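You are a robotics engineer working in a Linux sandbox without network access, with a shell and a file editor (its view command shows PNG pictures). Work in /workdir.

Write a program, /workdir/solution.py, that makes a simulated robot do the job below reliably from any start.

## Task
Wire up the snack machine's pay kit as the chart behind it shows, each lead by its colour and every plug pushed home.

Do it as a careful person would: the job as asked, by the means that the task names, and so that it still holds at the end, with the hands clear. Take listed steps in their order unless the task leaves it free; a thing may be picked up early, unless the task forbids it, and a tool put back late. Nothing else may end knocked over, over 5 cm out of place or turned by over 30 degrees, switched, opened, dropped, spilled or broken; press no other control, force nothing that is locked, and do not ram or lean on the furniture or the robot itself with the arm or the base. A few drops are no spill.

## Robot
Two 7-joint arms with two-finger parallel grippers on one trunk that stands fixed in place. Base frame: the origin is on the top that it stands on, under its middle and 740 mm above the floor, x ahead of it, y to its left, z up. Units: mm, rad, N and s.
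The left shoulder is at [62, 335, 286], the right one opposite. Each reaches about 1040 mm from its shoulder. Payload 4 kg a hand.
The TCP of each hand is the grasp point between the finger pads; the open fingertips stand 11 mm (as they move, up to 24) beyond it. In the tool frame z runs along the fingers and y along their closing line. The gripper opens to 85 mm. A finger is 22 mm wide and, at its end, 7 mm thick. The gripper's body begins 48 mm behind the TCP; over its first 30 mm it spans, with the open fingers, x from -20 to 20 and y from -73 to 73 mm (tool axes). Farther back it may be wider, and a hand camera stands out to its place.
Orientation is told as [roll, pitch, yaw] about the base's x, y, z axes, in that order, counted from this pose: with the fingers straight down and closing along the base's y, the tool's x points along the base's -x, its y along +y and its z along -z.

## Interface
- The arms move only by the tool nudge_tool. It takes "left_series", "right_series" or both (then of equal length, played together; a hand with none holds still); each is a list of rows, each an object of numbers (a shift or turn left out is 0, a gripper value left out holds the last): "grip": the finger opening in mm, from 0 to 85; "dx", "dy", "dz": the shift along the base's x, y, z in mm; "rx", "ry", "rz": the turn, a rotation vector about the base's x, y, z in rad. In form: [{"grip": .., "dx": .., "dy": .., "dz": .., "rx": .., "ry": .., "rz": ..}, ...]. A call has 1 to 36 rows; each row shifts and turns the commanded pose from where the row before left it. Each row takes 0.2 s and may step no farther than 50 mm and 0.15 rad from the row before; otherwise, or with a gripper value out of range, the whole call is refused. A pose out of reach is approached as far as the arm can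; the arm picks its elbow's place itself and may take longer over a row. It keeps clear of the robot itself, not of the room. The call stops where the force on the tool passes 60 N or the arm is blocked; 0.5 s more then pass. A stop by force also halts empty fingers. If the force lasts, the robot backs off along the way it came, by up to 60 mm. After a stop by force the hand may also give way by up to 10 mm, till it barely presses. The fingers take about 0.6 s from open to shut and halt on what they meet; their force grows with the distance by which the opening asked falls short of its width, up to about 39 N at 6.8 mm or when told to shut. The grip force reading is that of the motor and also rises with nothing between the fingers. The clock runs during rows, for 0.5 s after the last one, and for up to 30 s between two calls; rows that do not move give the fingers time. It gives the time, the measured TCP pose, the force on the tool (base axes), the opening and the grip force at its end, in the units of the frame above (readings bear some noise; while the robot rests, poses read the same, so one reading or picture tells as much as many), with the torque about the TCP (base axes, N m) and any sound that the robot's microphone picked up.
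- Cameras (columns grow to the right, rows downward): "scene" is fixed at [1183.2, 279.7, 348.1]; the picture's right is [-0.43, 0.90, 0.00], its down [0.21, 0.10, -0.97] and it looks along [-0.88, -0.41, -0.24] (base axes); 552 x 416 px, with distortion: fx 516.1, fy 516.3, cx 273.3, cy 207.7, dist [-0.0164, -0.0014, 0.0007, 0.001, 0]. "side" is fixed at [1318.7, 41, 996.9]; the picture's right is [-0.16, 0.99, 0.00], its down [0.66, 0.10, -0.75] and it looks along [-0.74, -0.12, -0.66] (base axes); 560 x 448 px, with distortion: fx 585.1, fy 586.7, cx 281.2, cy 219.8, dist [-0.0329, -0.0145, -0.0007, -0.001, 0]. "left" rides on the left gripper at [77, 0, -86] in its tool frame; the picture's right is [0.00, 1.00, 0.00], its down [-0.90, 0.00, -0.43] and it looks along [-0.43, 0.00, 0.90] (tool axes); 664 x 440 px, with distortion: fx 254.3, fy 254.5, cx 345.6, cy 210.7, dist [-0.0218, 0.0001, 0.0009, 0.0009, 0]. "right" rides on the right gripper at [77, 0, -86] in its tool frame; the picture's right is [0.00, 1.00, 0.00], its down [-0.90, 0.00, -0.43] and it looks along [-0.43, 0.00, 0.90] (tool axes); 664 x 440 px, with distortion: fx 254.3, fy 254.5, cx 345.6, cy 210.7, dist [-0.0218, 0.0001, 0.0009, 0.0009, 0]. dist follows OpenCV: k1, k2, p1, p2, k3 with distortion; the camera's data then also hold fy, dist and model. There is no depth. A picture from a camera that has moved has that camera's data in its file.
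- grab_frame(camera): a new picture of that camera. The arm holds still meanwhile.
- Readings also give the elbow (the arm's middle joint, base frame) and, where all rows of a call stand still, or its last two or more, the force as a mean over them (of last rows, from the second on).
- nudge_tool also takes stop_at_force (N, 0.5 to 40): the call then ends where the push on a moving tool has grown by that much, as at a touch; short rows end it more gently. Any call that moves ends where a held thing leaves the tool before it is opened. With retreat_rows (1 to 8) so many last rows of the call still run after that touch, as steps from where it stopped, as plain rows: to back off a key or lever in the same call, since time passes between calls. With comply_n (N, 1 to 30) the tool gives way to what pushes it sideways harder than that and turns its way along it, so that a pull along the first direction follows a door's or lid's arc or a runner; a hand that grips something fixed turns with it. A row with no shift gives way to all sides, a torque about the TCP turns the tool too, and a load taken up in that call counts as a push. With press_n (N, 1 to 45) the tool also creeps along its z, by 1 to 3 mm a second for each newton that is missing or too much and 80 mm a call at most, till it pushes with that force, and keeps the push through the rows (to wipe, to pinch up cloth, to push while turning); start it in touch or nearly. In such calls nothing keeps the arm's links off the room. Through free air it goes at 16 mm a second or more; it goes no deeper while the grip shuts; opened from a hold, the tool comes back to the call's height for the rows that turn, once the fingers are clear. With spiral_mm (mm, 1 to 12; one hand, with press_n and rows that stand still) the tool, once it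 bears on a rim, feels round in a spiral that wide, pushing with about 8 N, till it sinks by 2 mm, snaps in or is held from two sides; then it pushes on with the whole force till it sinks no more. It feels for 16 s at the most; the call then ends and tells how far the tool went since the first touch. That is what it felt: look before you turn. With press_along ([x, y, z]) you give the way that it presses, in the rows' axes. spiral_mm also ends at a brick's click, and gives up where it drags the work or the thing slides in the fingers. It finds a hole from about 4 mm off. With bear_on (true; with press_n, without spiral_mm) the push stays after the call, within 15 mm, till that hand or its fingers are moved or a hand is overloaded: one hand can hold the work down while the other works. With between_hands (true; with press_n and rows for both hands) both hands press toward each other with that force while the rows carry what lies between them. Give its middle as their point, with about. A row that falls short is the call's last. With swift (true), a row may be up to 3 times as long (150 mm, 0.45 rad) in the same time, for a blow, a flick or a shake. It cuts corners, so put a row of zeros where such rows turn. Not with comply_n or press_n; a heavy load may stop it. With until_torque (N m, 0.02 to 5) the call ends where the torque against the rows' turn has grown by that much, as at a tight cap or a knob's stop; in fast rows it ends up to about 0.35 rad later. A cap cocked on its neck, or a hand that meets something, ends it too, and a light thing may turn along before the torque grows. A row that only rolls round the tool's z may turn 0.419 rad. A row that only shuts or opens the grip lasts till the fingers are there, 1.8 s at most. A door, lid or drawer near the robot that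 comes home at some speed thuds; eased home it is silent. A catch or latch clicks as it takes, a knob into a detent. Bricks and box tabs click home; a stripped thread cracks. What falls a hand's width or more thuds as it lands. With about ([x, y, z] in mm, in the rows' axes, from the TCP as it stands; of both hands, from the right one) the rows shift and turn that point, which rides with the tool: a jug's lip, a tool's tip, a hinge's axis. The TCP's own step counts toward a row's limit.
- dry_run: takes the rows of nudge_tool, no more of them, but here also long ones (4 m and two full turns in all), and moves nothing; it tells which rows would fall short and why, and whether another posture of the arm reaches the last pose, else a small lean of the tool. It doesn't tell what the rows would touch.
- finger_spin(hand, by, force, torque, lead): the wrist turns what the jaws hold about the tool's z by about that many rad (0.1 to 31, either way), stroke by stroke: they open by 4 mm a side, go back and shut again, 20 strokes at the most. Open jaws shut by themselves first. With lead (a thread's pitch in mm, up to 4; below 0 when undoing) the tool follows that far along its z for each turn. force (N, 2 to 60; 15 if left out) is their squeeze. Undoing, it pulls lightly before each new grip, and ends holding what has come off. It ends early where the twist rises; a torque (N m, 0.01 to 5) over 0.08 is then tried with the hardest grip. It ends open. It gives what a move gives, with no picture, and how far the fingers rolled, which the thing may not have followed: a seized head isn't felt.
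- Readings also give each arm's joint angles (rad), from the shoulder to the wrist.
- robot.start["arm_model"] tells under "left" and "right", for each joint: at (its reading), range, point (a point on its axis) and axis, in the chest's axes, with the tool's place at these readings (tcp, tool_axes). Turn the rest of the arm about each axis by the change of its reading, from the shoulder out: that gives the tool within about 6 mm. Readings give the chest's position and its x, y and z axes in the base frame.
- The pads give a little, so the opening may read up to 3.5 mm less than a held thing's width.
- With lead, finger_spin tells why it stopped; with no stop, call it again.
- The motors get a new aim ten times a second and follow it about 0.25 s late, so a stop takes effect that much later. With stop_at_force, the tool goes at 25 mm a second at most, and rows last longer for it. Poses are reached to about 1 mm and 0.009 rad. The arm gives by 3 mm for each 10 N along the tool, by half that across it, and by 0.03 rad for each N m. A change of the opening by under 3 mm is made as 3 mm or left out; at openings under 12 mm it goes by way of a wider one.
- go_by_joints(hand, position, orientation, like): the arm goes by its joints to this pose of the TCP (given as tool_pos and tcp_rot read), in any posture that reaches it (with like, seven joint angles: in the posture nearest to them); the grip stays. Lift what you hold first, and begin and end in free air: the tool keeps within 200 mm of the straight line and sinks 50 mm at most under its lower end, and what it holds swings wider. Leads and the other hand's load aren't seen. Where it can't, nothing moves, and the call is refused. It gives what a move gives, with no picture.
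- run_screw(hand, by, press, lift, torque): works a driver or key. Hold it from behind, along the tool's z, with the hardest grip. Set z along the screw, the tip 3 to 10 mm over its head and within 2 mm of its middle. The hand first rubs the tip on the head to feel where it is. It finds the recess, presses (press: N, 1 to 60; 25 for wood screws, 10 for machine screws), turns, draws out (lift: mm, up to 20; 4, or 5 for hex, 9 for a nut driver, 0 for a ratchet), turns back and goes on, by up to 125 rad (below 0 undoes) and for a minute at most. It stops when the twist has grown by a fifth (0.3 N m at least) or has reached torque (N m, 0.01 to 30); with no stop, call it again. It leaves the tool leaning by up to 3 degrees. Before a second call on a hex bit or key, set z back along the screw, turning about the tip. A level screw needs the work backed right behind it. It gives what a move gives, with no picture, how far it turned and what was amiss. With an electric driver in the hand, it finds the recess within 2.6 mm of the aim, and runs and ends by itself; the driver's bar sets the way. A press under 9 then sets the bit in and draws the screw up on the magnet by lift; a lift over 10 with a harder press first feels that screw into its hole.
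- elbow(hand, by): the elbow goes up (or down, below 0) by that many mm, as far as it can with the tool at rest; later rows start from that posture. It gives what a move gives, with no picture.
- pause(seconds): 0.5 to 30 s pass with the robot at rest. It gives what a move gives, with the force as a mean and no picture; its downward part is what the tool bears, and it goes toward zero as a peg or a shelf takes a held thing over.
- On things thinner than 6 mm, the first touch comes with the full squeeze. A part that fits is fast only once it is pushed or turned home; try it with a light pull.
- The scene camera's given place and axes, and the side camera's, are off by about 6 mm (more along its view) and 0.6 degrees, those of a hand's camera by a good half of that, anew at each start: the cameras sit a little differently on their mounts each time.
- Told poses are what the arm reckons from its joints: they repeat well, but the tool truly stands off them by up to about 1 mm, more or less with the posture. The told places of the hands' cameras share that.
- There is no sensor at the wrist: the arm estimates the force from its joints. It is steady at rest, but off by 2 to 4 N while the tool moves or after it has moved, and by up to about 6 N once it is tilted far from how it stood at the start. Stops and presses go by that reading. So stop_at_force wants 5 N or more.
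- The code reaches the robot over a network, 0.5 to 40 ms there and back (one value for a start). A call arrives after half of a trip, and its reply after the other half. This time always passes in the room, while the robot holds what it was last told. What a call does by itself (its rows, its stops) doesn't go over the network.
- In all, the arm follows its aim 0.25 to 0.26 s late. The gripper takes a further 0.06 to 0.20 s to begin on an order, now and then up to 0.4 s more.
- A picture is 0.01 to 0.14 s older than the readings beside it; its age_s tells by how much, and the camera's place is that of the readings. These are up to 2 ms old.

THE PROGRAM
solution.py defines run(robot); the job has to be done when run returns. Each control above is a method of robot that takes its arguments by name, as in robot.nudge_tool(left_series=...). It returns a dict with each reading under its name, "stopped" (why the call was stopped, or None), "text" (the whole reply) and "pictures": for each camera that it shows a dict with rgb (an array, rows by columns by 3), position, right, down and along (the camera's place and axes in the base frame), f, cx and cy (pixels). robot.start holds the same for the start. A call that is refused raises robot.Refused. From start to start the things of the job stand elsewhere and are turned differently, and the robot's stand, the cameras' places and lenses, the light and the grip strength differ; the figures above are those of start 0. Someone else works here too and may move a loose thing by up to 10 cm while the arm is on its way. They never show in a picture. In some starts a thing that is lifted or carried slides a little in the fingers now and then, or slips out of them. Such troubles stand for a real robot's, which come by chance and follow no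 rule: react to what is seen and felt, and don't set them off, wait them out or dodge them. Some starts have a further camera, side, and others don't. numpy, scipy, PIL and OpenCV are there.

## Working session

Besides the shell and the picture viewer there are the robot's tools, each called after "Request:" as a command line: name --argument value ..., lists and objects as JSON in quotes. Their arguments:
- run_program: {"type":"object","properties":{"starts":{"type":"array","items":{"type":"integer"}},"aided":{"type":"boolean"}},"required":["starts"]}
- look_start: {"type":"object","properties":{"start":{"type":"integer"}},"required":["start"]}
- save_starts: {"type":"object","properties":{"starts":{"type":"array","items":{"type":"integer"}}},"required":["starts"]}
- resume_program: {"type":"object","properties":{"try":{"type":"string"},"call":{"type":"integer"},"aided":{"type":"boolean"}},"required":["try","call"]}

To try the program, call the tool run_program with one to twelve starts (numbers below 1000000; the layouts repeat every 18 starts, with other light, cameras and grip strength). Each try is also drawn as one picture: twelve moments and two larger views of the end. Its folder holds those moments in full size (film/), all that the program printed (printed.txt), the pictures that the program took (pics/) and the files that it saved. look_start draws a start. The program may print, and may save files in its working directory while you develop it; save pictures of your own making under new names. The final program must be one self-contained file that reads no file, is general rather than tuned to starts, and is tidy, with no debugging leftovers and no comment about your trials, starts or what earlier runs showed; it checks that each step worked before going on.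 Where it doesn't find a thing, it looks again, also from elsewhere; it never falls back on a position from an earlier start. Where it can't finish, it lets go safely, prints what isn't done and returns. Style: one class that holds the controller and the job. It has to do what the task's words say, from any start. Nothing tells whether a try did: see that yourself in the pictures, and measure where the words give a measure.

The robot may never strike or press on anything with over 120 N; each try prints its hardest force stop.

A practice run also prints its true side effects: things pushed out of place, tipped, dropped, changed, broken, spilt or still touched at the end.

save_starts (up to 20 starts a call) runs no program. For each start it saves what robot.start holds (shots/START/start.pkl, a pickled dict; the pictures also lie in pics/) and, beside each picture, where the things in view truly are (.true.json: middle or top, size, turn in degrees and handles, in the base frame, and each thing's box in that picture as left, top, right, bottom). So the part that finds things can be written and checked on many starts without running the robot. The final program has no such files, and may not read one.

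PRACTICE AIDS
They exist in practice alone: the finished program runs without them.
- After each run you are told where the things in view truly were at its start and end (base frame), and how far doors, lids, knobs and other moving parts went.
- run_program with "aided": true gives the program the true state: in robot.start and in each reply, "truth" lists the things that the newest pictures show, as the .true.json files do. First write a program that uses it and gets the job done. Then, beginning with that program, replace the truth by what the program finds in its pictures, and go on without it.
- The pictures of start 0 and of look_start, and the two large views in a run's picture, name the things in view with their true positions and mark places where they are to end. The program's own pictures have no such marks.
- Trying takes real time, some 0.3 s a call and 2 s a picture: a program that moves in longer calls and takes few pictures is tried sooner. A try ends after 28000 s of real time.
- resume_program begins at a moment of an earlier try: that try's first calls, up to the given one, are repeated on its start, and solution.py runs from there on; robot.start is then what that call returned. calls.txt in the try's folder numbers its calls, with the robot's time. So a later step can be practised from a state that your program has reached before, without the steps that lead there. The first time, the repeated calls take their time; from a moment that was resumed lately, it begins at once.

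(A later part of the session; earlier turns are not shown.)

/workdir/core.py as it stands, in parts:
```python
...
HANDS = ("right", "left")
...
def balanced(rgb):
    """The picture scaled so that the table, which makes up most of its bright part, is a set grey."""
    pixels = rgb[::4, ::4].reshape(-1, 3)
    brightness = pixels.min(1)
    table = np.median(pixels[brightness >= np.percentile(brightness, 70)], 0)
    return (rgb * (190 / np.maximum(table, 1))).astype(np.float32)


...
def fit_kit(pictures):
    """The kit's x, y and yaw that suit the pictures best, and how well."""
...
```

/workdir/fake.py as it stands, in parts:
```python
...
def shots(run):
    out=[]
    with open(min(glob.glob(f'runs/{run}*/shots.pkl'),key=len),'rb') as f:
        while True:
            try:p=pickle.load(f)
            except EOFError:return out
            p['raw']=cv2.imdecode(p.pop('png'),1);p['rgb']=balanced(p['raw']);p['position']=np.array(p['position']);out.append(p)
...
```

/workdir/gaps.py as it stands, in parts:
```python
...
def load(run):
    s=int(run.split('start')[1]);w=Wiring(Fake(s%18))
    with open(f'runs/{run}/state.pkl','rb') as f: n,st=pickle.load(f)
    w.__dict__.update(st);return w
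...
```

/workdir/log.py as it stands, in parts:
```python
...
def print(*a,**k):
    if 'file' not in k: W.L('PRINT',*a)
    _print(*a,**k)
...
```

```bash
cd /workdir && sed -n 925,1460p core.py
```

```text
                  for offset in ((0, 0, 0),) + offsets]
        merit, joints = self.reach(hand, stages, like=like)
        return merit.reshape(len(plugs), -1), joints.reshape(len(plugs), -1, 7)

    def reach_table(self, hand, plugs, grips, like=np.nan):
        return self.reach_plugs(hand, plugs, grips, like, np.divide(LIFT, 2), LIFT)

    def reach_socket(self, hand, socket, like=np.nan):
        home, back = self.home(socket), -standoff(PLUGGING_GRIPS[:, 0])
        merit, joints = self.reach_plugs(hand, home[None], PLUGGING_GRIPS, like, (0, back, 0), (0, back - 4, 22))
        return merit[0], joints[0]

    def settle_room(self):
        for room in ROOMS:
            self.least_room = room
            if all(any(np.isfinite(self.reach_socket(hand, socket)[0]).any() for hand in HANDS)
                   for socket in range(len(self.sockets))):
                break

    def other_plugs(self, plug):
        poses = [other["pose"] for other in self.loose if other is not plug] + [self.home(i) for i in self.seated]
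        return np.array(poses + [frame()])

    def meets_plug(self, tools, plugs):
        """Whether fingers that come down to these tool poses meet a plug at any of those poses."""
        balls = place(plugs, [[0, -20, 0], [0, -7, 0], [0, 7, 0]]).reshape(-1, 3)
        return np.any([self.ball_gap(*self.hand_balls(frame(z=rise) @ tools, NARROW), balls, 10) < 0
                       for rise in np.linspace(0, LIFT[2], 5)], 0)

    def reach_loose(self, hand, plug, grips, like=np.nan):
        merit, joints = self.reach_table(hand, plug["pose"][None], grips, like)
        blocked = self.meets_plug(plug["pose"] @ grasp_pose(*grips.T), self.other_plugs(plug))
        return np.where(blocked, -np.inf, merit[0]), joints[0]

    def carry_cost(self, hand, above, entries):
        """How much carries between these postures drag a lead about. Worst is to turn its plug the long way round."""
        bearings = np.unwrap(yaw_of(self.forward(hand, np.linspace(above, entries, 9))[0]), axis=0)
        return straying(above[..., 2], entries[..., 2]) + 80 * (np.abs(bearings[-1] - bearings[0]) > 3.3)

    def lie(self, plug, pose=None):
        """How the plug's lead lies, now or with the plug carried to the pose: the part that moves with the plug,
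        the plug's body, its rank in a pile, and the places of both ends along the boxes, also with the plug home."""
        socket = self.sockets[plug["socket"]]
        pose, carried = (plug["pose"], self.carried[plug["socket"]]) if pose is None else (pose, np.inf)
        (x, partner), (y, _) = relative(self.kit, np.array([pose, plug["partner"]]))[:, :2, 3].T
        return {"colour": plug["colour"], "lead": lead_curve(pose, plug["partner"], socket["length"])[:85],
                "body": place(pose, [[0, 8, 0], [0, -15, 0]])[:, :2], "layer": (carried, -y),
                "ends": (x, partner), "homeward": (socket["x"], partner)}

    def harm_done(self, plug, poses):
        """For each pose that the plug may be carried to, how much that hinders each loose plug."""
        before, others = self.lie(plug), [self.lie(other) for other in self.loose]
        return np.array([[hindrance(before, after, other) for other in others]
                         for after in (self.lie(plug, pose) for pose in poses)]).reshape(-1, len(others))

    def harm_suffered(self, plug, poses):
        """For each pose of the plug, how much it is hindered by each loose plug's going home."""
        moves = [(self.lie(other), self.lie(other, self.home(other["socket"]))) for other in self.loose]
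        return np.array([[hindrance(*move, lie) for move in moves]
                         for lie in (self.lie(plug, pose) for pose in poses)]).reshape(-1, len(moves))

    def harms(self):
        """How much the going home of each loose plug (rows) hinders each other one (columns)."""
        return np.concatenate([self.harm_done(plug, [self.home(plug["socket"])]) for plug in self.loose])

    def passes(self, plug, poses):
        """For each pose, past how many other plugs, loose or home, the plug would be carried."""
        now, then = relative(self.kit, plug["pose"])[0, 3], relative(self.kit, poses)[:, 0, 3, None]
        others = relative(self.kit, self.other_plugs(plug))[:-1, 0, 3]
        return ((now < others) != (then < others)).sum(1)

    def crowding(self, plug, poses, room):
        """By how much the poses lack the given room from other leads and from the arches before the sockets."""
        arches = [place(self.home(i), lattice([-6, 6], np.arange(-120, 0, 10), [0])) for i in self.seated]
        points = np.concatenate([foreign(self.leads, plug["colour"])[::2]] + arches)
        return np.maximum(0, room - cdist(poses[:, :2, 3], points[:, :2]).min(1))

    def spots_for(self, socket):
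        """Spots on the table, and the merit of the way from each straight into the socket."""
        if "spots" not in self.sockets[socket]:
            spots = self.kit @ frame(*lattice(*SPOTS).T, PLUG_Z)
            onward = np.full(len(spots), -np.inf)
            for hand in HANDS:
                grips = PLUGGING_GRIPS[np.isfinite(self.reach_socket(hand, socket)[0])]
                if len(grips):
                    onward = np.maximum(onward, self.reach_table(hand, spots, grips[[0, -1]])[0].max(1))
            self.sockets[socket]["spots"] = spots, onward
        return self.sockets[socket]["spots"]

    def plan_direct(self, plug):
        """Plans that take the plug from where it lies into its socket."""
        plans = []
        for hand in HANDS:
            _, entries = self.reach_socket(hand, plug["socket"])
            take, above = self.reach_loose(hand, plug, PLUGGING_GRIPS, entries[:, 2])
            put, entries = self.reach_socket(hand, plug["socket"], above[:, 2])
            merit = np.minimum(take, put) - self.carry_cost(hand, above, entries)
            merit -= 0.3 * np.abs(PLUGGING_GRIPS[:, 0] - 17) + 10 * (hand == "left")
            plans += [{"act": self.plug_in, "merit": merit[i], "hand": hand, "grip": PLUGGING_GRIPS[i],
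                       "above": above[i], "entry": entries[i]} for i in np.flatnonzero(np.isfinite(merit))]
        return plans

    def plan_by_table(self, plug, aside=False):
        """Plans that lay the plug on a clear spot: one nearer to going into its socket, or out of the leads' way."""
        socket = self.sockets[plug["socket"]]
        spots, onward = self.spots_for(plug["socket"])
        good = np.isfinite(onward)
        rest = apart(np.r_[spots, [plug["pose"]]][:, None], spots[good]).min(1, initial=1000)
        cost = np.where(good, -2 * np.minimum(onward, 20), 60 + rest[:-1] / 2)
        cost += apart(spots, self.home(plug["socket"])) / 10
        way, span = apart(spots, plug["pose"]), apart(spots, plug["partner"])
        crooked = abs(yaw_of(relative(self.kit, plug["pose"]))) > 0.45
        clear = ((apart(spots[:, None], self.other_plugs(plug)).min(1) > 50) & (way > 12) & (way < 260)
                 & (span < max(socket["length"] - 150, apart(plug["pose"], plug["partner"])))
                 & (aside | crooked | good | (rest[:-1] < rest[-1] - 60)))
        if not clear.any():
            return []
        used = sum(apart(spots, spot) < 1 for spot in socket["used"])
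        spots, cost = spots[clear], (cost + way / 10 + 30 * used)[clear]
        # A plug that is laid beyond its lead's other end twists the lead.
        side = np.sign(socket["x"] - self.sockets[plug["socket"] ^ 1]["x"])
        harm = self.harm_done(plug, spots).sum(1) + (side * (spots - plug["partner"])[:, :3, 3] @ self.kit[:3, 0] < 50)
        if aside:
            harms = self.harms()
            column = np.array([other is plug for other in self.loose])
            harm += order_costs(np.where(column, self.harm_suffered(plug, spots)[..., None], harms)).min(1)
            harm += self.passes(plug, spots)
            cost += np.maximum(0, relative(self.kit, spots)[:, 1, 3] + 90)
            cost[harm >= order_costs(harms).min() - 0.3] = np.inf
        cost += (150 if aside else 60) * harm
        cost += 2.5 * self.crowding(plug, spots, 35) + 15 * self.crowding(plug, spots, 25)
        few = [i for i in np.argsort(cost)[:70] if np.isfinite(cost[i])]
        plans = []
        for hand in HANDS if few else ():
            take, above = self.reach_loose(hand, plug, MOVING_GRIPS)
            take = np.minimum(take, 20) - np.abs(MOVING_GRIPS - [5, 0, 4, 3]) @ [0.5, 0.1, 1, 0]
            take -= 25 * (MOVING_GRIPS[:, 1] % 180 != 0) + 5 * (hand == "left")
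            leaders = {tuple(MOVING_GRIPS[i, :2]): i for i in np.argsort(take) if np.isfinite(take[i])}
            best = sorted(leaders.values(), key=lambda i: -take[i])[:4]
            if best:
                put, entries = self.reach_table(hand, spots[few], MOVING_GRIPS[best], above[best, 2])
                merit = take[best] + np.minimum(put, 15) - cost[few, None] - self.carry_cost(hand, above[best], entries)
                plans += [{"act": self.relocate, "merit": merit[i, j], "hand": hand, "grip": MOVING_GRIPS[best[j]],
                           "above": above[best[j]], "entry": entries[i, j], "spot": spots[few[i]], "harm": harm[few[i]]}
                          for i, j in np.argwhere(np.isfinite(merit))]
        return plans

    def plan_pull(self, plug):
        """Plans that draw a plug which the fingers cannot get at out into the open by its cable."""
        holds = self.trace_cable(plug)
        if not len(holds):
            return []
        at, bearing, way = lattice(range(len(holds)), np.radians(np.arange(-75, 76, 25)), [50, 80, 120]).T
        at = at.astype(int)
        pulls = -way[:, None] * (holds[at] @ frame(yaw=bearing))[:, :3, 1]
        # The cable is stiff: a plug near the fingers keeps its place to them, one farther off trails behind.
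        slack = holds[at, :3, 3] - plug["pose"][:3, 3]
        length = np.linalg.norm(slack, axis=1, keepdims=True)
        trailed = slack * (pulls * slack).sum(1, keepdims=True) / length ** 2
        ends = frame(*(trailed + (pulls - trailed) * np.clip(1.3 - length / 200, 0.2, 1)).T) @ plug["pose"]
        cost = apart(ends, self.kit @ frame(y=-130)) / 2 + way / 5 + length[:, 0] / 10
        cost += 3 * self.crowding(plug, ends, 38) + 4 * self.crowding(plug, holds, 30)[at]
        cost += 2 * np.maximum(0, 50 - apart(ends[:, None], self.other_plugs(plug)).min(1))
        cost += 20 * self.harm_suffered(plug, ends).sum(1) + 3 * np.maximum(0, relative(self.kit, ends)[:, 1, 3] + 60)
        cost[place(np.linalg.inv(self.kit), holds[at, :3, 3] + pulls)[:, 1] < -300] = np.inf
        cost = cost[:, None] + np.abs(CABLE_GRIPS[:, 0]) / 3 + 20 * (CABLE_GRIPS[:, 1] % 180 != 0)
        tools = holds[:, None] @ grasp_pose(*CABLE_GRIPS.T)
        cost[self.meets_plug(tools, np.r_[self.other_plugs(plug), [plug["pose"]]])[at]] = np.inf
        plans = []
        for hand in HANDS:
            worth = np.minimum(self.reach_table(hand, holds, CABLE_GRIPS)[0][at], 15) - cost
            i, grip = np.unravel_index(np.argsort(-worth, axis=None)[:min(150, np.isfinite(worth).sum())], worth.shape)
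            if len(i):
                start = tools[at[i], grip]
                drawn = frame(*pulls[i].T) @ start
                stages = [frame(*LIFT) @ drawn, drawn, (drawn + start) / 2, start, frame(*LIFT) @ start]
                merit, above = self.reach(hand, stages)
                merit = np.minimum(merit, 15) - cost[i, grip]
                plans += [{"act": self.pull, "merit": merit[j], "hand": hand, "above": above[j], "tool": start[j],
                           "pull": pulls[i[j]]} for j in np.flatnonzero(np.isfinite(merit))]
        return plans

    def best_of(self, plug, plans):
        """The best plan for which a free way is found. After failures, chance has a say."""
        doubt = 4 * self.failures[plug["socket"]]
        for plan in sorted(plans, key=lambda plan: doubt * self.random.normal() - plan["merit"])[:4]:
            if "grip" in plan:
                hand, held = plan["hand"], np.linalg.inv(grasp_pose(*plan["grip"]))
                plan["way"] = self.route(hand, plan["above"], plan["entry"], PARKS[OTHER[hand]], 2 * PLUG_HALF[0], held)
            if plan.get("way", True):
                return dict(plan, plug=plug)
        return None

    def plan_onward(self, plug):
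        """The plan that does the most to get this plug home. Only a poor spot on the table has to vie with a pull."""
        first = self.plan_pull if covered(plug, self.leads) else self.remedies.get(plug["socket"], self.plan_direct)
        plans = []
        for planner in dict.fromkeys([first, self.plan_direct, self.plan_by_table, self.plan_pull]):
            plan = self.best_of(plug, planner(plug))
            if plan is not None:
                if plans:
                    plan.update(merit=plan["merit"] - 25, harm=0.6)
                plans.append(dict(plan, last_resort=first == self.plan_pull))
                if planner != self.plan_by_table or plan["merit"] > -40:
                    break
        return max(plans, key=lambda plan: plan["merit"], default=None)

    def choose(self):
        """The next move. Outer sockets go first, but no lead is laid over a plug that is still to be taken."""
        if not self.loose:
            return None
        self.loose.sort(key=lambda plug: (self.failures[plug["socket"]] // 3, -abs(self.sockets[plug["socket"]]["x"])))
        harms = self.harms()
        for plug, harm in zip(self.loose, harms.sum(1)):
            plan = self.plan_onward(plug) if harm < 0.25 else None
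            if plan is not None and plan.get("harm", 0) < 0.5:
                return plan
        asides = [self.best_of(plug, self.plan_by_table(plug, aside=True)) for plug in self.loose
                  if not covered(plug, self.leads) and self.failures[plug["socket"]] < 3]
        if any(asides):
            plan = max(filter(None, asides), key=lambda plan: plan["merit"])
            self.failures[plan["plug"]["socket"]] += 1
            return plan
        plans = [(cost + plan.get("harm", 0) + self.failures[plug["socket"]] / 6, plan)
                 for plug, cost in zip(self.loose, order_costs(harms)) if (plan := self.plan_onward(plug))]
        return min(plans, key=lambda entry: entry[0], default=(0, None))[1]

    # ------------------------------------------------------------------ handling

    def plug_in_hand(self, hand, picture, colour):
        """How far the held plug is off its noted pose, across and along it; it must not have slid far."""
        pose = self.tool(hand) @ self.held
        offset, quality = fit_plug(picture, tint(picture["rgb"], colour),
                                   lambda rows: pose @ frame(rows[:, 0], rows[:, 1], pitch=rows[:, 2]),
                                   np.zeros(3), [1, 3, 0.1])
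        if quality < 0.55 or abs(offset[1]) > 3.5 or abs(offset[2]) > 0.17:
            raise RuntimeError(f"the {colour} plug does not sit right in the fingers")
        return offset[:2]

    def approach(self, hand, joints):
        self.take_turn(hand)
        self.grip(hand, NARROW)
        self.travel(hand, joints)

    def close_on(self, hand, goal, widths, opening=0):
        """Lowers the tool to the goal and shuts the fingers on something whose width lies in the given range."""
        self.make_room(hand, goal)
        self.move(hand, frame(z=30) @ goal, stop_at_force=12)
        self.move(hand, goal, within=0.5, stop_at_force=10)
        self.nudge(hand, [{"grip": opening}, {}])
        if not widths[0] < self.opening(hand) < widths[1]:
            raise RuntimeError(f"the fingers closed to {self.opening(hand)} mm, not on what they were meant to")

    def flatten(self, hand):
        """Presses a lightly held plug onto the table, so that it turns flat between the pads, and grips it firmly."""
        self.nudge(hand, [{}] * 14, press_n=18, press_along=[0, 0, -1])
        self.nudge(hand, [{"grip": 0}, {}])
        self.nudge(hand, [{}] * 8, press_n=3, press_along=[0, 0, -1])

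    def sight_again(self, plug, picture):
        """The plug as it shows in a closer picture, in which other leads may hide a part of it."""
        pose, colour = plug["pose"], plug["colour"]
        for seen in self.find_plugs(picture, [colour]):
            if apart(seen["pose"], pose) < 14 and seen["pose"][:3, 1] @ pose[:3, 1] > 0.97:
                return seen
        seen = sighting(picture, tint(picture["rgb"], colour), [*pose[:2, 3], yaw_of(pose)], [3, 3, 0.08])
        if seen["quality"] < 0.4:
            raise RuntimeError(f"the {colour} plug is no longer where it was seen")
        return seen

    def way_up(self, hand, plug, grip, leads):
        """Shifts that lift the plug. It is first drawn back from under a lead that would ride on its tip."""
        if not lead_within(plug, leads, 10, 42, 10, 16):
            return [LIFT]
        back = plug["pose"][:3, :3] @ (0, -28, 1)
        tools = frame(*np.transpose([back, back + LIFT])) @ plug["pose"] @ grasp_pose(*grip)
        joints, reached = self.inverse(hand, tools, np.tile(self.joints(hand), (2, 1)))
        gaps, _ = self.clearance(hand, joints, self.joints(OTHER[hand]), NARROW)
        if reached.all() and gaps.min() > 3 and self.room_gap(*self.hand_balls(tools, NARROW)).min() > 1:
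            return [back, LIFT]
        return None

    def pick(self, plan):
        hand, plug, grip = plan["hand"], plan["plug"], plan["grip"].copy()
        self.approach(hand, plan["above"])
        picture = self.look(hand)
        plug.update(self.sight_again(plug, picture))
        leads = self.find_leads([picture])
        self.remedies[plug["socket"]] = self.plan_pull
        way_up = self.way_up(hand, plug, grip, leads)
        if (covered(plug, leads) or not way_up) and not plan.get("last_resort"):
            raise RuntimeError(f"another lead lies over the {plug['colour']} plug")
        # The pads stay clear of a lead that lies beside the plug.
        reach = PAD_HALF_WIDTH + 3
        if lead_within(plug, leads, -grip[2] - reach, -grip[2] + reach, NARROW / 2 + 10, NARROW / 2 + 10):
            grip[3] = max(grip[3], 5.3)
        if plan["act"] == self.plug_in and (plug["tipped"] or plug["socket"] in self.askew):
            self.close_on(hand, plug["pose"] @ grasp_pose(*grip[:3], 7), ON_PLUG, opening=15.3)
            self.flatten(hand)
        else:
            self.close_on(hand, plug["pose"] @ grasp_pose(*grip), ON_CORNERS if grip[1] % 180 else ON_PLUG)
        del self.remedies[plug["socket"]]
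        # The pads square the plug, so only its place and pitch between them stay as they were.
        nominal = np.linalg.inv(grasp_pose(*grip))
        error = relative(nominal, relative(self.tool(hand), plug["pose"]))
        self.held = nominal @ frame(0, error[1, 3], error[2, 3], 0, error[2, 1])
        for shift in way_up or [LIFT]:
            self.move(hand, frame(*shift) @ self.tool(hand))

    def expect_plug(self, hand):
        if self.opening(hand) < 12:
            raise RuntimeError("the plug slipped out of the fingers")

    def carry(self, hand, way):
        for stop in way:
            self.travel(hand, stop)
            self.expect_plug(hand)

    def hold_at(self, hand, pose, **options):
        self.move(hand, pose @ np.linalg.inv(self.held), **options)

    def let_go(self, hand):
        self.nudge(hand, [{"grip": NARROW}, {}])
        self.held = None
        self.shift(hand, LIFT)

    def lay_down(self, hand, spot):
        self.make_room(hand, spot @ np.linalg.inv(self.held))
        self.hold_at(hand, frame(z=15) @ spot, stop_at_force=15)
        self.shift(hand, [0, 0, spot[2, 3] + 0.5 - (self.tool(hand) @ self.held)[2, 3]], stop_at_force=6)
        self.let_go(hand)

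    def expect_no_lead(self, picture, socket):
        """Makes sure that no other lead hangs between the held plug and its socket, where it would be pinched."""
        strip = place(self.home(socket), lattice(np.arange(-8, 9), [-PLUG_HOME_Y], np.arange(-10, 40)))
        view = np.nan_to_num(sample(picture["rgb"], project(picture, strip)[None]))
        for colour in set(COLOURS) - {self.sockets[socket]["colour"]}:
            if coloured(view, colour).sum() > 30:
                self.remedies[socket] = self.plan_pull
                raise RuntimeError(f"the {colour} lead hangs before the socket")

    def aim(self, hand, socket, distance):
        """Sights the socket past the held plug; gives the pose that the plug will have when it is home."""
        home = self.home(socket)
        self.make_room(hand, home @ frame(y=-distance) @ np.linalg.inv(self.held))
        for _ in range(3):
            self.hold_at(hand, home @ frame(y=-distance), within=0.7)
            picture = self.look(hand)
            self.expect_no_lead(picture, socket)
            sight = self.plug_in_hand(hand, picture, self.sockets[socket]["colour"])
            offset, quality = fit_socket(picture, self.kit, self.sockets[socket], 5)
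            if quality < 0.5:
                break
            aimed, home = home, self.home(socket) @ frame(*(offset - sight))
            if abs(relative(aimed, home)[0, 3]) < 2:
                break
        return home

    def press(self, hand, goal, force, idle):
        """Presses the held plug along the goal's y, turning it to the goal's bearing and easing it of side loads."""
        tool, load = self.tool(hand), (self.force(hand) - idle) @ goal[:3, :3]
        turn = turn_between(tool @ self.held, goal) + goal[:3, 0] * DROOP * (force + load[1])
        ease = goal[:3, :3] @ ((load - np.clip(load, -3, 3)) * [0.4, 0, 0.3])
        tip = place(tool @ self.held, [[0, PLUG_HALF[1] + PLUG_TIP / 2, 0]])[0] - tool[:3, 3]
        self.nudge(hand, rows_of(ease, turn, 4) + [{}] * 6,
                   press_n=force, press_along=goal[:3, 1].tolist(), about=tip.tolist())

    def push(self, hand, goal):
        """Presses the plug in, harder by steps while it goes on, and eases off; tells whether it snapped home."""
        idle, snaps = self.force(hand), self.heard["snap"]
        for force, near in PUSHES:
            self.press(hand, goal, force, idle)
            short = -relative(goal, self.tool(hand) @ self.held)[1, 3]
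            if self.heard["snap"] > snaps or not -3 < short <= near or self.opening(hand) < 12:
                break
        self.press(hand, goal, 3, idle)
        return self.heard["snap"] > snaps

    def insert(self, plan):
        """Feels for the hole with the held plug, pushes it home and lets go."""
        hand, plug, distance = plan["hand"], plan["plug"], standoff(plan["grip"][0])
        self.askew.add(plug["socket"])
        home = self.aim(hand, plug["socket"], distance)
        for x, z in PROBES:
            self.hold_at(hand, home @ frame(x, -PLUG_TIP - 4, z), within=0.3)
            if self.push(hand, home @ frame(x, 0, z)):
                self.seated.add(plug["socket"])
                self.askew.remove(plug["socket"])
                self.plugged[plug["socket"]] = dict(plan, tool=self.tool(hand), held=self.held)
                return self.let_go(hand)
            self.expect_plug(hand)
            # Fingers that get beyond their place at home have slid along the plug.
            if relative(home, self.tool(hand) @ self.held)[1, 3] > 3:
                break
        self.hold_at(hand, home @ frame(y=-distance))
        if self.failures[plug["socket"]]:
            self.remedies[plug["socket"]] = self.plan_by_table
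        raise RuntimeError(f"the {plug['colour']} plug did not go home")

    def plug_in(self, plan):
        self.pick(plan)
        self.carry(plan["hand"], plan["way"])
        self.insert(plan)

    def mend(self, plan):
        """Pushes a plug that stands out. If it does not snap home, something lies behind it, so it is put in anew."""
        hand, socket = plan["hand"], plan["plug"]["socket"]
        self.proud.remove(socket)
        self.mends[socket] += 1
        self.approach(hand, plan["entry"])
        self.close_on(hand, plan["tool"], ON_PLUG)
        self.held = plan["held"]
        if self.push(hand, plan["tool"] @ self.held):
            return self.let_go(hand)
        self.seated.remove(socket)
        self.hold_at(hand, plan["tool"] @ self.held @ frame(y=-standoff(plan["grip"][0])))
        self.insert(plan)

    def relocate(self, plan):
        self.pick(plan)
        self.carry(plan["hand"], plan["way"])
        self.lay_down(plan["hand"], plan["spot"])
        self.sockets[plan["plug"]["socket"]]["used"].append(plan["spot"])
        self.carried[plan["plug"]["socket"]] = self.reading["time"]

    def pull(self, plan):
        hand = plan["hand"]
        self.remedies.pop(plan["plug"]["socket"], None)
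        self.approach(hand, plan["above"])
        self.close_on(hand, plan["tool"], ON_CABLE)
        self.shift(hand, [0, 0, 5])
        self.shift(hand, plan["pull"], stop_at_force=6)
        self.expect_free(hand)
        self.let_go(hand)

    def put_back(self, plan):
        """Lays the held plug where it was taken from."""
        hand = plan["hand"]
        pose = self.tool(hand) @ self.held
        if apart(pose, self.home(plan["plug"]["socket"])) < PLUG_TIP + 4:
            self.shift(hand, -(PLUG_TIP + 4) * pose[:3, 1])
        self.shift(hand, [0, 0, 20])
        self.travel(hand, plan["above"])
        self.lay_down(hand, plan["plug"]["pose"])

    def recover(self, plan):
        """Gets the hand empty and clear after a step that did not work."""
        hand = plan["hand"]
        if self.held is not None and self.opening(hand) > 12:
            try:
                return self.put_back(plan)
            except RuntimeError:
                self.shift(hand, [0, 0, PLUG_Z + 1 - (self.tool(hand) @ self.held)[2, 3]], stop_at_force=6)
        if self.tool(hand)[2, 3] < 75 or self.held is not None:
            self.let_go(hand)

    # ------------------------------------------------------------------ the job

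    def prepare(self):
        """Clears the view, finds the kit, reads its chart and measures the cameras and the sockets."""
        for hand in HANDS:
            self.shift(hand, [0, 0, max(0, CHART_TOP + 35 - self.tool(hand)[2, 3])])
        for unrest in (0, 25, 45):
            self.unrest = unrest
            try:
                self.park()
                self.read_chart(self.find_kit())
                for hand in HANDS[::-1]:
                    self.calibrate(hand)
                self.find_sockets()
                return self.settle_room()
            except RuntimeError as trouble:
                print(f"Setback: {trouble}.")
        raise RuntimeError("the kit could not be measured")

    def next_plan(self, setbacks):
        """What to do next, or None when the job is over."""
        if len(self.seated) == len(self.sockets) or self.heard["pop"] or setbacks % 3 == 2:
            self.check_seated()
        for socket in self.proud:
            if self.mends[socket] < 2:
                return dict(self.plugged[socket], act=self.mend)
        if len(self.seated) == len(self.sockets):
            return None
        self.survey(anew=setbacks > 0)
        plan = self.choose()
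        if plan is None:
            raise RuntimeError("no loose plug is seen within reach")
        return plan

    def attempt(self, plan):
        try:
            plan["act"](plan)
        except RuntimeError:
            socket = plan["plug"]["socket"]
            self.failures[socket] += 1
            if self.failures[socket] % 4 == 0:
                self.remedies[socket] = self.plan_pull
            self.recover(plan)
            raise

    def wire(self):
        setbacks = 0
        for _ in range(MOST_MOVES):
            self.unrest = 10 * min(setbacks, 3)
            try:
                plan = self.next_plan(setbacks)
                if plan is None:
                    return
                self.attempt(plan)
                setbacks = 0
            except RuntimeError as trouble:
                print(f"Setback: {trouble}.")
                setbacks += 1
                if setbacks > MOST_SETBACKS:
                    raise RuntimeError("nothing more works") from None

    def run(self):
        try:
            self.prepare()
            self.wire()
        except RuntimeError as trouble:
            print(f"Giving up: {trouble}.")
        try:
            self.park()
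        except RuntimeError as trouble:
            print(f"The arms stay where they are: {trouble}.")
        missing = [name for i, name in enumerate(SOCKET_NAMES) if i not in self.seated - self.proud]
        print(f"Not done: no plug is home in {', '.join(missing)}." if missing else "All eight plugs are home.")


def run(robot):
    Wiring(robot).run()
```

```bash
cd /workdir && cat fake.py && cat q12.py && cat dev.py && cat log.py | head -150 && cat noside.py && cat sm.sh && cat ed.py
```

```text
import pickle,numpy as np,cv2,glob
from core import *
np.set_printoptions(precision=2,suppress=True,linewidth=170)
class Fake:
    class Refused(Exception):pass
    def __init__(s,n): s.start=pickle.load(open(f'shots/{n}/start.pkl','rb'))
def shots(run):
    out=[]
    with open(min(glob.glob(f'runs/{run}*/shots.pkl'),key=len),'rb') as f:
        while True:
            try:p=pickle.load(f)
            except EOFError:return out
            p['raw']=cv2.imdecode(p.pop('png'),1);p['rgb']=balanced(p['raw']);p['position']=np.array(p['position']);out.append(p)
import json
def truth(n):
    T={}
    for c in ('side','scene','left','right'):
        for t in json.load(open(f'shots/{n%18}/pics/000_{c}.true.json'))['things']:
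            if 'plug' in t['name']: T[(t['name'].split()[0],)+tuple(t['centre'][:2])]=t['yaw']
    return [(c,x,y,a) for (c,x,y),a in sorted(T.items())]
def reads(run):
    out=[]
    with open(min(glob.glob(f'runs/{run}*/reads.pkl'),key=len),'rb') as f:
        while True:
            try:out.append(pickle.load(f))
            except EOFError:return out
import sys
from fake import *
run=sys.argv[1];N=int(sys.argv[2]);true=np.array(eval(sys.argv[3]))
ims=[]
pts,exp=kit_pattern()
for p in shots(run):
    if p['n']>N: break
    if p['cam'] in HANDS:
        b=p['rgb'][int(p['cy'])+25:];b[b.max(2)<75]=np.nan
    f,q=fit_kit([p]);print(p['n'],p['cam'],f[:2].round(),np.degrees(f[2]).round(1),round(q,2))
    im=np.ascontiguousarray(p['raw'][...,::-1])
    for k,c in ((frame(true[0],true[1],0,np.radians(true[2])),(0,255,0)),(frame(f[0],f[1],0,f[2]),(255,0,255))):
        for u in project(p,place(k,pts)): cv2.circle(im,tuple(int(v) for v in u),1,c,-1)
    if p['cam'] in HANDS: im=np.ascontiguousarray(im[::-1,::-1])
    im=cv2.resize(im,(498,330));cv2.putText(im,f"{p['n']} {q:.2f}",(5,20),0,.7,(255,0,255),2);ims.append(im)
ims=ims[:9]
while len(ims)%3: ims.append(ims[0]*0)
cv2.imwrite('v/s.png',np.vstack([np.hstack(ims[i:i+3]) for i in range(0,len(ims),3)]))


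import pickle,time
class Rec:
    def __init__(s,robot): s.r=robot;s.start=robot.start;s.Refused=robot.Refused;s.last=robot.start;s.n=0;s.pics=0
    def __getattr__(s,name):
        def call(**kw):
            r=getattr(s.r,name)(**kw);s.n+=1
            if name=='grab_frame':
                s.pics+=1;p=dict(r['pictures'][kw['camera']]);p['cam']=kw['camera'];p['n']=s.n
                p['read']={k:v for k,v in s.last.items() if k not in('pictures','text','arm_model')}
                p['png']=cv2.imencode('.png',p.pop('rgb'))[1]
                with open('shots.pkl','ab') as f: pickle.dump(p,f)
            elif name!='dry_run':
                s.last=r
                with open('reads.pkl','ab') as f: pickle.dump((s.n,name,kw,{k:v for k,v in r.items() if k not in('pictures','arm_model')}),f)
            return r
        return call


np.set_printoptions(precision=2,suppress=True,linewidth=200)
def kp(w,p):
    r=relative(w.kit,p);return f"({r[0,3]:.1f},{r[1,3]:.1f},{r[2,3]:.1f},{np.degrees(yaw_of(r)):.0f})"
class Dev(Wiring):
    def L(s,*a):
        with open('log.txt','a') as f: print(f"[{s.robot.n} t{s.reading['time']:.0f}]",*a,file=f)
    def set_kit(s,*a,**k):
        super().set_kit(*a,**k);s.L('kit',np.array([a[0],a[1],np.degrees(a[2])]))
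    def calibrate(s,h):
        super().calibrate(h);s.L('cal',h,s.camera_shift[h])
    def survey(s,*a,**k):
        n=s.robot.pics;super().survey(*a,**k);s.L('survey',s.robot.pics-n,*[p['colour'][0]+kp(s,p['pose'])+f"q{p['quality']:.2f}"+'T'*p['tipped'] for p in s.loose])
    def choose(s):
        with open('state.pkl','ab') as f: pickle.dump((s.robot.n,dict({k:v for k,v in s.__dict__.items() if k not in('robot','reading','remedies')},plugged={i:dict(p,act=None) for i,p in s.plugged.items()})),f)
        t=time.process_time();plan=super().choose()
        if plan is None: s.L('NOPLAN');return None
        plug=plan['plug'];so=plug['socket']
        s.L('PLAN',plug['colour'],kp(s,plug['pose']),'->',s.sockets[so]['x'],plan['act'].__name__,plan['hand'],plan.get('grip'),f"m{plan['merit']:.0f}",'spot'+kp(s,plan['spot']) if 'spot' in plan else 'at'+kp(s,plan['tool'])+str(plan['pull']@s.kit[:3,:3]) if 'pull' in plan else '',f"h{s.harm_done(plug,[s.home(so)]).sum():.1f}/{plan.get('harm',0):.1f}",'COV'*int(covered(plug,s.leads)),f'{time.process_time()-t:.0f}s')
        return plan
    def plug_in_hand(s,*a,**k):
        try: return super().plug_in_hand(*a,**k)
        finally: s.L('  inhand',LQ[1],f'q{LQ[0]:.2f}',f'w{s.opening(a[0]):.1f}')
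    def aim(s,*a):
        r=super().aim(*a);s.L('  aim',kp(s,r));return r
    def nudge(s,h,rows,**o):
        super().nudge(h,rows,**o)
        if 'press_n' in o or s.reading['stopped'] or s.reading.get('heard'):
            s.L('  nudge',{k:v for k,v in o.items() if k not in('press_along','about')},kp(s,s.tool(h)@(s.held if s.held is not None else np.eye(4))),s.force(h)@s.kit[:3,:3],s.reading.get('heard'),(s.reading['stopped'] or '')[:60])
    def check_seated(s):
        s.G={};super().check_seated();s.L('seated',*['%.2f/%.1f'%s.G.get(i,(0,0)) for i in range(8)],'proud',sorted(s.proud))
    def sight_seated(s,p):
        r=super().sight_seated(p)
        for i,v in r.items(): s.G[i]=max(s.G.get(i,v),v)
        return r
    def mend(s,plan):
        s.L('MEND',plan['plug']['socket']);super().mend(plan)
    def command(s,c,**k):
        try: super().command(c,**k)
        except RuntimeError as e: s.L('REFUSED',e);raise
        if 'leant on' in s.reading['text']: s.L('LEANT',s.reading['text'][-200:].replace('\n',' '))
        if 'like' in k and (s.reading['stopped'] or s.reading.get('heard')): s.L('GO',s.reading['stopped'],s.reading.get('heard'))
    def flatten(s,h):
        z=s.tool(h)[2,3];super().flatten(h);s.L('FLAT',f'{s.tool(h)[2,3]-z:.1f}')
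    def way_up(s,*a):
        r=super().way_up(*a)
        if r is None or len(r)>1: s.L('BACK',r is not None)
        return r
    def recover(s,*a):
        s.L('RECOVER');super().recover(*a)
    def travel(s,h,goal):
        n=s.robot.n;super().travel(h,goal)
        g=s.clearance(h,s.joints(h)[None],s.joints(OTHER[h]),30)[0][0]
        if s.robot.n>n and g<25: s.L('  travel',h,f'off {np.abs(s.joints(h)-goal).max():.3f} gap {g:.0f}')
LQ=[0];LF=[];_fp=fit_plug
def fit_plug(*a,**k):
    r=_fp(*a,**k);LQ[:]=r[1],r[0];LF.append(r);del LF[:-80];return r
_fs=fit_socket
def fit_socket(picture,kit,socket,span):
    r=_fs(picture,kit,socket,span)
    if span<8: W.L('  socket',socket['x'],r[0],f'q{r[1]:.2f}')
    return r
_print=print
def print(*a,**k):
    if 'file' not in k: W.L('PRINT',*a)
    _print(*a,**k)
def run(robot):
    global W
    W=Dev(Rec(robot));W.run()
def run(robot):
    global W
    r=Rec(robot);r.start=dict(r.start,pictures={k:v for k,v in r.start['pictures'].items() if k!='side'})
    W=Dev(r);W.run()
#!/bin/bash
# short log: only plans and troubles
python3 lg.py "$1" | grep -v '^ kit' | sed -E -e 's/ ?travel@[0-9]* [a-z]* off [0-9.]* gap [0-9]*//g' -e 's/PRINT@[0-9]* Setback://' -e 's/ \[[0-9. -]*\] m/ m/' -e 's/ aim[-0-9.]*( P[0-9]*:[-0-9.]*)*!snap P3:[-0-9.]*/ OK/' -e 's/ sv[0-9]\/[0-9]//' -e 's/ h0.0\/0.0//' -e 's/ [0-9]*s( |$)/ /' -e 's/(seated@[0-9]*) [-0-9.\/ ]*/\1 /' -e 's/\.[0-9]([,)])/\1/g' -e 's/relocate/REL/' -e 's/right/R/' -e 's/left/L/' | cut -c1-${2:-200}
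import re
class E:
    def __init__(s,p='core.py'): s.p=p;s.t=open(p).read()
    def rep(s,a,b,n=1):
        assert s.t.count(a)==n,(s.t.count(a),a);s.t=s.t.replace(a,b)
    def meth(s,name,new):
        m=re.search(r'^    def '+name+r'\(.*?(?=^    def |^    @static|^    # ---|^\ndef )',s.t,re.S|re.M);assert m,name
        s.t=s.t[:m.start()]+(new.strip('\n')+'\n\n' if new.strip() else '')+s.t[m.end():]
    def save(s): open(s.p,'w').write(s.t)
```

```bash
cd /workdir && ls runs | wc -l && ls runs/046_start280 runs/046_start280/pics | head -30 && cat runs/046_start280/pics/000_side.json && python3 - <<'E'
import pickle
s=pickle.load(open('shots/0/start.pkl','rb'))
for c,p in s['pictures'].items(): print(c,{k:(v if k!='rgb' else v.shape) for k,v in p.items()})
E
```

```text
184
runs/046_start280:
calls.txt
film
film.png
log.txt
pics
printed.txt
reads.pkl
shots.pkl
solution.py
state.pkl

runs/046_start280/pics:
000_left.json
000_left.png
000_right.json
000_right.png
000_scene.json
000_scene.png
000_side.json
000_side.png
010_scene.json
010_scene.png
011_side.json
011_side.png
017_right.json
017_right.png
021_right.json
021_right.png
025_right.json
{"position": [410.6, -795.7, 667.8], "right": [0.9986, -0.0526, 0.0], "down": [-0.0304, -0.5777, -0.8156], "along": [0.0429, 0.8145, -0.5785], "f": 499.7, "cx": 281.2, "cy": 219.8, "fy": 501.1, "dist": [-0.0329, -0.0145, -0.0007, -0.001, 0], "model": "radial", "age_s": 0.017}scene {'position': array([1183.2,  279.7,  348.1]), 'right': array([-0.4269,  0.9043,  0.    ]), 'down': array([ 0.2131,  0.1006, -0.9718]), 'along': array([-0.8788, -0.4148, -0.2357]), 'f': 516.1, 'cx': 273.3, 'cy': 207.7, 'fy': 516.3, 'dist': array([-0.0164, -0.0014,  0.0007,  0.001 ,  0.    ]), 'model': 'radial', 'age_s': 0.09, 'rgb': (416, 552, 3)}
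right {'position': array([ 401.8, -258.8,  407.9]), 'right': array([-0.0016,  1.    ,  0.0011]), 'down': array([0.902 , 0.001 , 0.4318]), 'along': array([ 0.4318,  0.0017, -0.902 ]), 'f': 254.3, 'cx': 345.6, 'cy': 210.7, 'fy': 254.5, 'dist': array([-0.0218,  0.0001,  0.0009,  0.0009,  0.    ]), 'model': 'radial', 'age_s': 0.123, 'rgb': (440, 664, 3)}
left {'position': array([376.7,  76.9, 425.1]), 'right': array([-2.2e-03,  1.0e+00, -7.0e-04]), 'down': array([0.9023, 0.0023, 0.4311]), 'along': array([ 4.311e-01,  3.000e-04, -9.023e-01]), 'f': 254.3, 'cx': 345.6, 'cy': 210.7, 'fy': 254.5, 'dist': array([-0.0218,  0.0001,  0.0009,  0.0009,  0.    ]), 'model': 'radial', 'age_s': 0.101, 'rgb': (440, 664, 3)}
side {'position': array([1318.7,   41. ,  996.9]), 'right': array([-0.156 ,  0.9878,  0.    ]), 'down': array([ 0.6556,  0.1036, -0.7479]), 'along': array([-0.7388, -0.1167, -0.6638]), 'f': 585.1, 'cx': 281.2, 'cy': 219.8, 'fy': 586.7, 'dist': array([-0.0329, -0.0145, -0.0007, -0.001 ,  0.    ]), 'model': 'radial', 'age_s': 0.101, 'rgb': (448, 560, 3)}
```

```bash
cd /workdir && cat > q14.py <<'E'
import sys,json,os,pickle,glob,time
from fake import *
from multiprocessing import Pool
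def startpic(d,c):
    p=json.load(open(f'{d}/pics/000_{c}.json'));p={k:(np.array(v) if isinstance(v,list) else v) for k,v in p.items()}
    p['raw']=cv2.imread(f'{d}/pics/000_{c}.png')[...,::-1];p['rgb']=balanced(p['raw']);return p
def first(d):
    out=[]
    with open(d+'/shots.pkl','rb') as f:
        while True:
            try:p=pickle.load(f)
            except EOFError: return out
            if p['cam'] in HANDS: return out
            p['raw']=cv2.imdecode(p.pop('png'),1);p['rgb']=balanced(p['raw']);p['position']=np.array(p['position']);out.append(p)
def true(n): return np.array([452,178,np.radians(45)]) if n%18 in (5,6,7,8,15,16,17) else np.array([310.5,36.5,np.radians(45)])
def err(f,n):
    t=true(n);return np.hypot(*(f[:2]-t[:2])),np.degrees((f[2]-t[2]+np.pi)%(2*np.pi)-np.pi)
def one(d):
    n=int(d.split('start')[1]);R={}
    P=first(d)
    for p in P:
        R['p'+p['cam']]=fit_kit([p])+(p['position'],)
    for c in ('scene','side'):
        if os.path.exists(f'{d}/pics/000_{c}.json'):
            p=startpic(d,c);R['s'+c]=fit_kit([p])+(p['position'],)
    return d,n,R
if __name__=='__main__':
    ds=[d for d in sorted(glob.glob('runs/0[34]*_start*')) if os.path.exists(d+'/shots.pkl') and os.path.exists(d+'/pics/000_scene.json')]
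    seen={};
    for d in ds: seen[int(d.split('start')[1].split('_')[0])]=d
    ds=list(seen.values());print(len(ds),flush=True)
    t=time.time()
    with Pool(2) as P: out=P.map(one,ds)
    pickle.dump(out,open('q14.pkl','wb'));print(time.time()-t)
E
ls runs | tr '\n' ' ' | cut -c1-3000; OMP_NUM_THREADS=1 timeout 570 python3 q14.py
```

```text
002_start0 003_start0 004_start0 005_start0 006_start0 007_start0 008_start0 009_start0 009_start10 009_start7 010_start0 010_start7 011_start0 011_start7 012_start7 013_start0 014_start0 015_start0 015_start7 016_start0 017_start0 018_start0 019_start0 019_start7 020_start1 020_start10 020_start2 020_start3 020_start5 020_start6 020_start8 020_start9 021_start1 021_start10 021_start11 021_start12 021_start13 021_start14 021_start15 021_start16 021_start17 021_start4 021_start9 022_start14 023_start14 024_start14 025_start1 025_start10 025_start11 025_start12 025_start13 025_start14 025_start15 025_start16 025_start17 025_start4 025_start9 026_start27 027_start27 028_start18 028_start20 028_start21 028_start23 028_start24 028_start25 028_start26 028_start33 028_start34 029_start19 029_start22 029_start28 029_start29 029_start30 029_start31 029_start32 029_start35 029_start43 029_start44 029_start51 029_start52 030_start43 031_start43 032_start36 032_start38 032_start39 032_start41 032_start42 032_start45 032_start46 032_start61 032_start62 032_start69 032_start70 032_start71 034_start43 035_start43 036_start41 036_start72 036_start77 036_start78 036_start79 036_start80 036_start82 036_start83 036_start86 036_start87 036_start88 036_start89 037_start87 038_start87 039_start87 040_start101 040_start104 040_start105 040_start106 040_start107 040_start123 040_start141 040_start93 040_start95 040_start96 040_start97 040_start98 041_start108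 041_start109 041_start110 041_start112 041_start113 041_start116 041_start117 041_start118 041_start120 041_start121 041_start124 041_start159 042_start159 043_start111 043_start115 043_start119 043_start125 043_start131 043_start134 043_start142 043_start143 043_start149 043_start177 043_start195 043_start213 044_start221 044_start222 044_start223 044_start224 044_start231 044_start232 044_start233 044_start239 044_start249 044_start250 044_start251 044_start267 045_start252 045_start253 045_start254 045_start255 045_start256 045_start261 045_start262 045_start263 045_start264 045_start265 045_start266 045_start285 046_start270 046_start271 046_start272 046_start273 046_start274 046_start275 046_start279 046_start280 046_start281 046_start283 046_start284 046_start286 
95
371.4352481365204
```

```bash
cd /workdir && cat > q15.py <<'E'
from q14 import *
out=pickle.load(open('q14.pkl','rb'))
good=[];bad=[]
for d,n,R in out:
    row=[];show=False
    for k in ('sscene','pscene','sside','pside'):
        if k in R:
            f,q,pos=R[k];e,a=err(f,n);ok=e<70 and abs(a)<4
            (good if ok else bad).append((q,e,a,k))
            row.append(f"{k} {e:4.0f} {a:5.1f} q{q:.2f}{' ' if ok else '*'}");show|=not ok or q<0.7
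    if show: print(d[5:],*row)
for k in ('sscene','pscene','sside','pside'):
    g=np.array([x[:3] for x in good if x[3]==k]);b=np.array([x[:3] for x in bad if x[3]==k]).reshape(-1,3)
    print(k,len(g),'q',np.percentile(g[:,0],[0,5,50,100]),'e',np.percentile(g[:,1],[50,90,100]),'a',np.percentile(abs(g[:,2]),[50,90,100]),'bad',len(b),np.sort(b[:,0]))
E
python3 q15.py
```

```text
032_start38 sscene   25   2.1 q0.84  pscene   30   1.0 q0.83  sside   22  -0.2 q0.68  pside   22  -0.3 q0.84 
032_start39 sscene    9  -0.2 q0.69  pscene   12  -0.6 q0.86  sside    6   1.6 q0.82  pside    5   0.6 q0.86 
036_start41 sscene    8   0.0 q0.79  pscene   11   0.1 q0.84  sside   29   1.7 q0.66 
032_start61 sscene   18   0.5 q0.81  pscene   19   0.3 q0.85  sside    7  -1.0 q0.69  pside    5  -1.0 q0.87 
032_start62 sscene    8   1.0 q0.63  pscene   13   1.0 q0.84  sside   12   0.2 q0.89  pside   11   0.2 q0.90 
032_start69 sscene   25   1.6 q0.74  pscene   24   1.5 q0.77  sside  449  18.9 q0.60* pside    3   0.0 q0.89 
032_start70 sscene   21  -0.5 q0.69  pscene   28  -0.2 q0.84  sside   53   4.2 q0.69* pside  323 -116.5 q0.64*
032_start71 sscene    2   0.0 q0.51  pscene    5   0.3 q0.89  sside    6   0.0 q0.83  pside    7   0.0 q0.88 
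036_start77 sscene   52  -0.6 q0.72  pscene   55  -3.1 q0.78  sside   56  16.5 q0.64*
036_start79 sscene   18   1.4 q0.60  pscene   12   1.2 q0.89  sside   10   0.0 q0.86 
036_start80 sscene   24   0.8 q0.78  pscene   25   0.9 q0.85  sside  295 -107.8 q0.68*
036_start87 sscene   18   0.0 q0.56  pscene   21   0.3 q0.77  sside   12  -0.5 q0.71 
036_start89 sscene    3   0.0 q0.71  pscene    1   0.2 q0.88  sside    7  -0.2 q0.66 
040_start101 sscene   22  -0.3 q0.61  pscene   20  -0.5 q0.86  sside    4  -0.4 q0.68  pside    3  -0.3 q0.71 
040_start106 sscene   38  -0.7 q0.74  pscene   41  -0.1 q0.78  sside  334 -111.1 q0.60* pside  230  17.1 q0.61*
040_start107 sscene    5  -0.4 q0.82  pscene    5  -0.3 q0.84  sside  339   6.2 q0.54* pside    8   1.1 q0.86 
040_start123 sscene    8   0.6 q0.79  pscene   11   0.5 q0.90  sside   61   6.5 q0.72* pside    1   0.7 q0.86 
040_start141 sscene   19  -0.9 q0.66  pscene   18  -0.6 q0.88  sside   46 -15.2 q0.53* pside    7   0.2 q0.85 
040_start93 sscene   19  -0.3 q0.76  pscene   22   0.2 q0.80  sside    6   0.2 q0.69  pside    8   0.0 q0.88 
041_start108 sscene   19  -0.2 q0.69  pscene   17   0.1 q0.87  sside   11  -0.4 q0.77  pside   13  -0.2 q0.77 
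041_start109 sscene   10  -0.3 q0.76  pscene   11  -0.3 q0.86  sside   14   0.0 q0.65  pside   15  -0.1 q0.83 
041_start110 sscene   12   0.3 q0.82  pscene  200  -3.4 q0.56* sside   21  -0.6 q0.80  pside   22  -0.3 q0.86 
041_start112 sscene   22  -2.3 q0.72  pscene   22  -2.3 q0.80  sside   15   0.6 q0.74  pside  339 -115.2 q0.57*
041_start116 sscene   17   0.0 q0.84  pscene   17   0.0 q0.88  sside   21   1.1 q0.68  pside   20   0.9 q0.85 
041_start117 sscene   20  -1.1 q0.61  pscene   17  -0.2 q0.84  sside    6  -0.4 q0.67  pside    4  -0.2 q0.88 
041_start120 sscene    7   0.1 q0.75  pscene   11   0.2 q0.86  sside  178 -10.4 q0.56* pside  367  43.8 q0.44*
041_start124 sscene   10   0.3 q0.67  pscene   10   0.0 q0.85  sside  177 -29.7 q0.63* pside   26  -0.2 q0.85 
043_start111 sscene   24  -0.6 q0.70  pscene   24  -0.5 q0.71  sside   10  -0.6 q0.77  pside   13  -0.2 q0.85 
043_start119 sscene   15   1.8 q0.83  pscene   16   1.7 q0.83  sside    6   0.3 q0.65  pside    6   0.1 q0.87 
043_start125 sscene   19  -0.4 q0.84  pscene   19  -0.4 q0.89  sside   18   0.1 q0.59  pside   10   0.2 q0.85 
043_start131 sscene   73  -4.4 q0.70* pscene   73  -4.4 q0.71* sside   12  -0.1 q0.77  pside   14   0.0 q0.87 
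043_start143 sscene    5   0.2 q0.83  pscene    8   0.2 q0.86  sside   68 -21.9 q0.52* pside   13   0.4 q0.88 
043_start177 sscene   16  -0.6 q0.79  pscene   16  -0.3 q0.88  sside   75   7.5 q0.61* pside    9   0.5 q0.86 
043_start195 sscene   12   0.1 q0.80  pscene   12   0.0 q0.89  sside  329  14.3 q0.58* pside  488 -104.8 q0.51*
043_start213 sscene   10  -0.1 q0.81  pscene   11  -0.3 q0.87  sside   12   0.8 q0.73  pside  347 -113.0 q0.58*
044_start221 sscene   11   1.5 q0.77  pscene   13   1.5 q0.84  sside   10  -0.5 q0.58  pside    8  -0.2 q0.85 
044_start223 sscene   35   0.0 q0.65  pscene   26   0.2 q0.87  sside   27   0.6 q0.68  pside   31  -5.2 q0.67*
044_start224 sscene   10  -0.3 q0.78  pscene    9  -0.2 q0.88  sside   14  -0.3 q0.63  pside    9  -0.5 q0.85 
044_start231 sscene   22  -1.0 q0.75  pscene   22  -1.0 q0.78  sside  452  22.7 q0.68* pside    9  -0.1 q0.88 
044_start233 sscene   11  -0.4 q0.76  pscene    9  -0.3 q0.89  sside   47  -0.1 q0.70  pside   26   0.5 q0.87 
044_start239 sscene    1   0.4 q0.85  pscene    1   0.5 q0.87  sside   46   0.0 q0.63  pside    8  -0.2 q0.86 
044_start267 sscene  260  23.7 q0.53* pscene   26  -0.2 q0.89  sside    7   0.4 q0.80  pside    7   0.4 q0.89 
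045_start254 sscene   13   2.0 q0.71  pscene   11   1.8 q0.71  sside    6   0.0 q0.63  pside    7   0.1 q0.86 
045_start256 sscene    7   0.2 q0.66  pscene    5   0.1 q0.86  sside   17  -0.2 q0.64  pside   16   0.1 q0.89 
045_start261 sscene   14  -0.6 q0.82  pscene   14  -0.8 q0.87  sside   17  -0.8 q0.66  pside   13  -0.4 q0.83 
045_start263 sscene   12  -0.3 q0.84  pscene   12  -0.3 q0.87  sside    8   0.2 q0.84  pside  249  34.7 q0.50*
045_start264 sscene    4   0.5 q0.82  pscene    5   0.3 q0.84  sside    7  -0.2 q0.58  pside    9   0.2 q0.88 
045_start266 sscene    1   0.3 q0.83  pscene    1   0.3 q0.83  sside    2  -0.6 q0.69  pside    3  -0.8 q0.91 
045_start285 sscene   15   0.1 q0.69  pscene   16  -0.2 q0.70  sside    6  -0.2 q0.71  pside    6  -0.4 q0.91 
046_start272 sscene    3  -0.5 q0.76  pscene    3  -0.5 q0.83  sside   29  -0.5 q0.62  pside   31  -0.8 q0.77 
046_start274 sscene   32   2.5 q0.74  pscene  448  21.4 q0.43* sside    4   0.0 q0.61  pside    5   0.0 q0.88 
046_start279 sscene   20  -0.3 q0.67  pscene   21  -0.5 q0.70  sside   14   0.0 q0.67  pside    9   0.1 q0.83 
046_start280 sscene   19  -0.8 q0.81  pscene   19  -0.6 q0.84  sside   14   0.6 q0.77  pside  393 -10.3 q0.58*
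046_start281 sscene   27  -2.0 q0.62  pscene   22  -0.6 q0.86  sside   14   0.2 q0.76  pside   11  -0.3 q0.82 
046_start284 sscene    5   0.0 q0.83  pscene    4   0.0 q0.85  sside  444   9.8 q0.60* pside   13  -0.6 q0.89 
sscene 93 q [0.51 0.62 0.78 0.87] e [13.64 25.4  51.59] a [0.36 1.24 2.45] bad 2 [0.53 0.7 ]
pscene 92 q [0.7  0.77 0.85 0.9 ] e [13.25 24.73 55.31] a [0.26 1.1  3.13] bad 3 [0.43 0.56 0.71]
sside 80 q [0.58 0.62 0.76 0.89] e [11.13 22.76 47.28] a [0.26 0.87 1.96] bad 15 [0.52 0.53 0.54 0.56 0.58 0.6  0.6  0.6  0.61 0.63 0.64 0.68 0.68 0.69 0.72]
pside 74 q [0.71 0.81 0.86 0.91] e [ 8.83 19.58 31.04] a [0.26 0.84 1.5 ] bad 9 [0.44 0.5  0.51 0.57 0.58 0.58 0.61 0.64 0.67]
```

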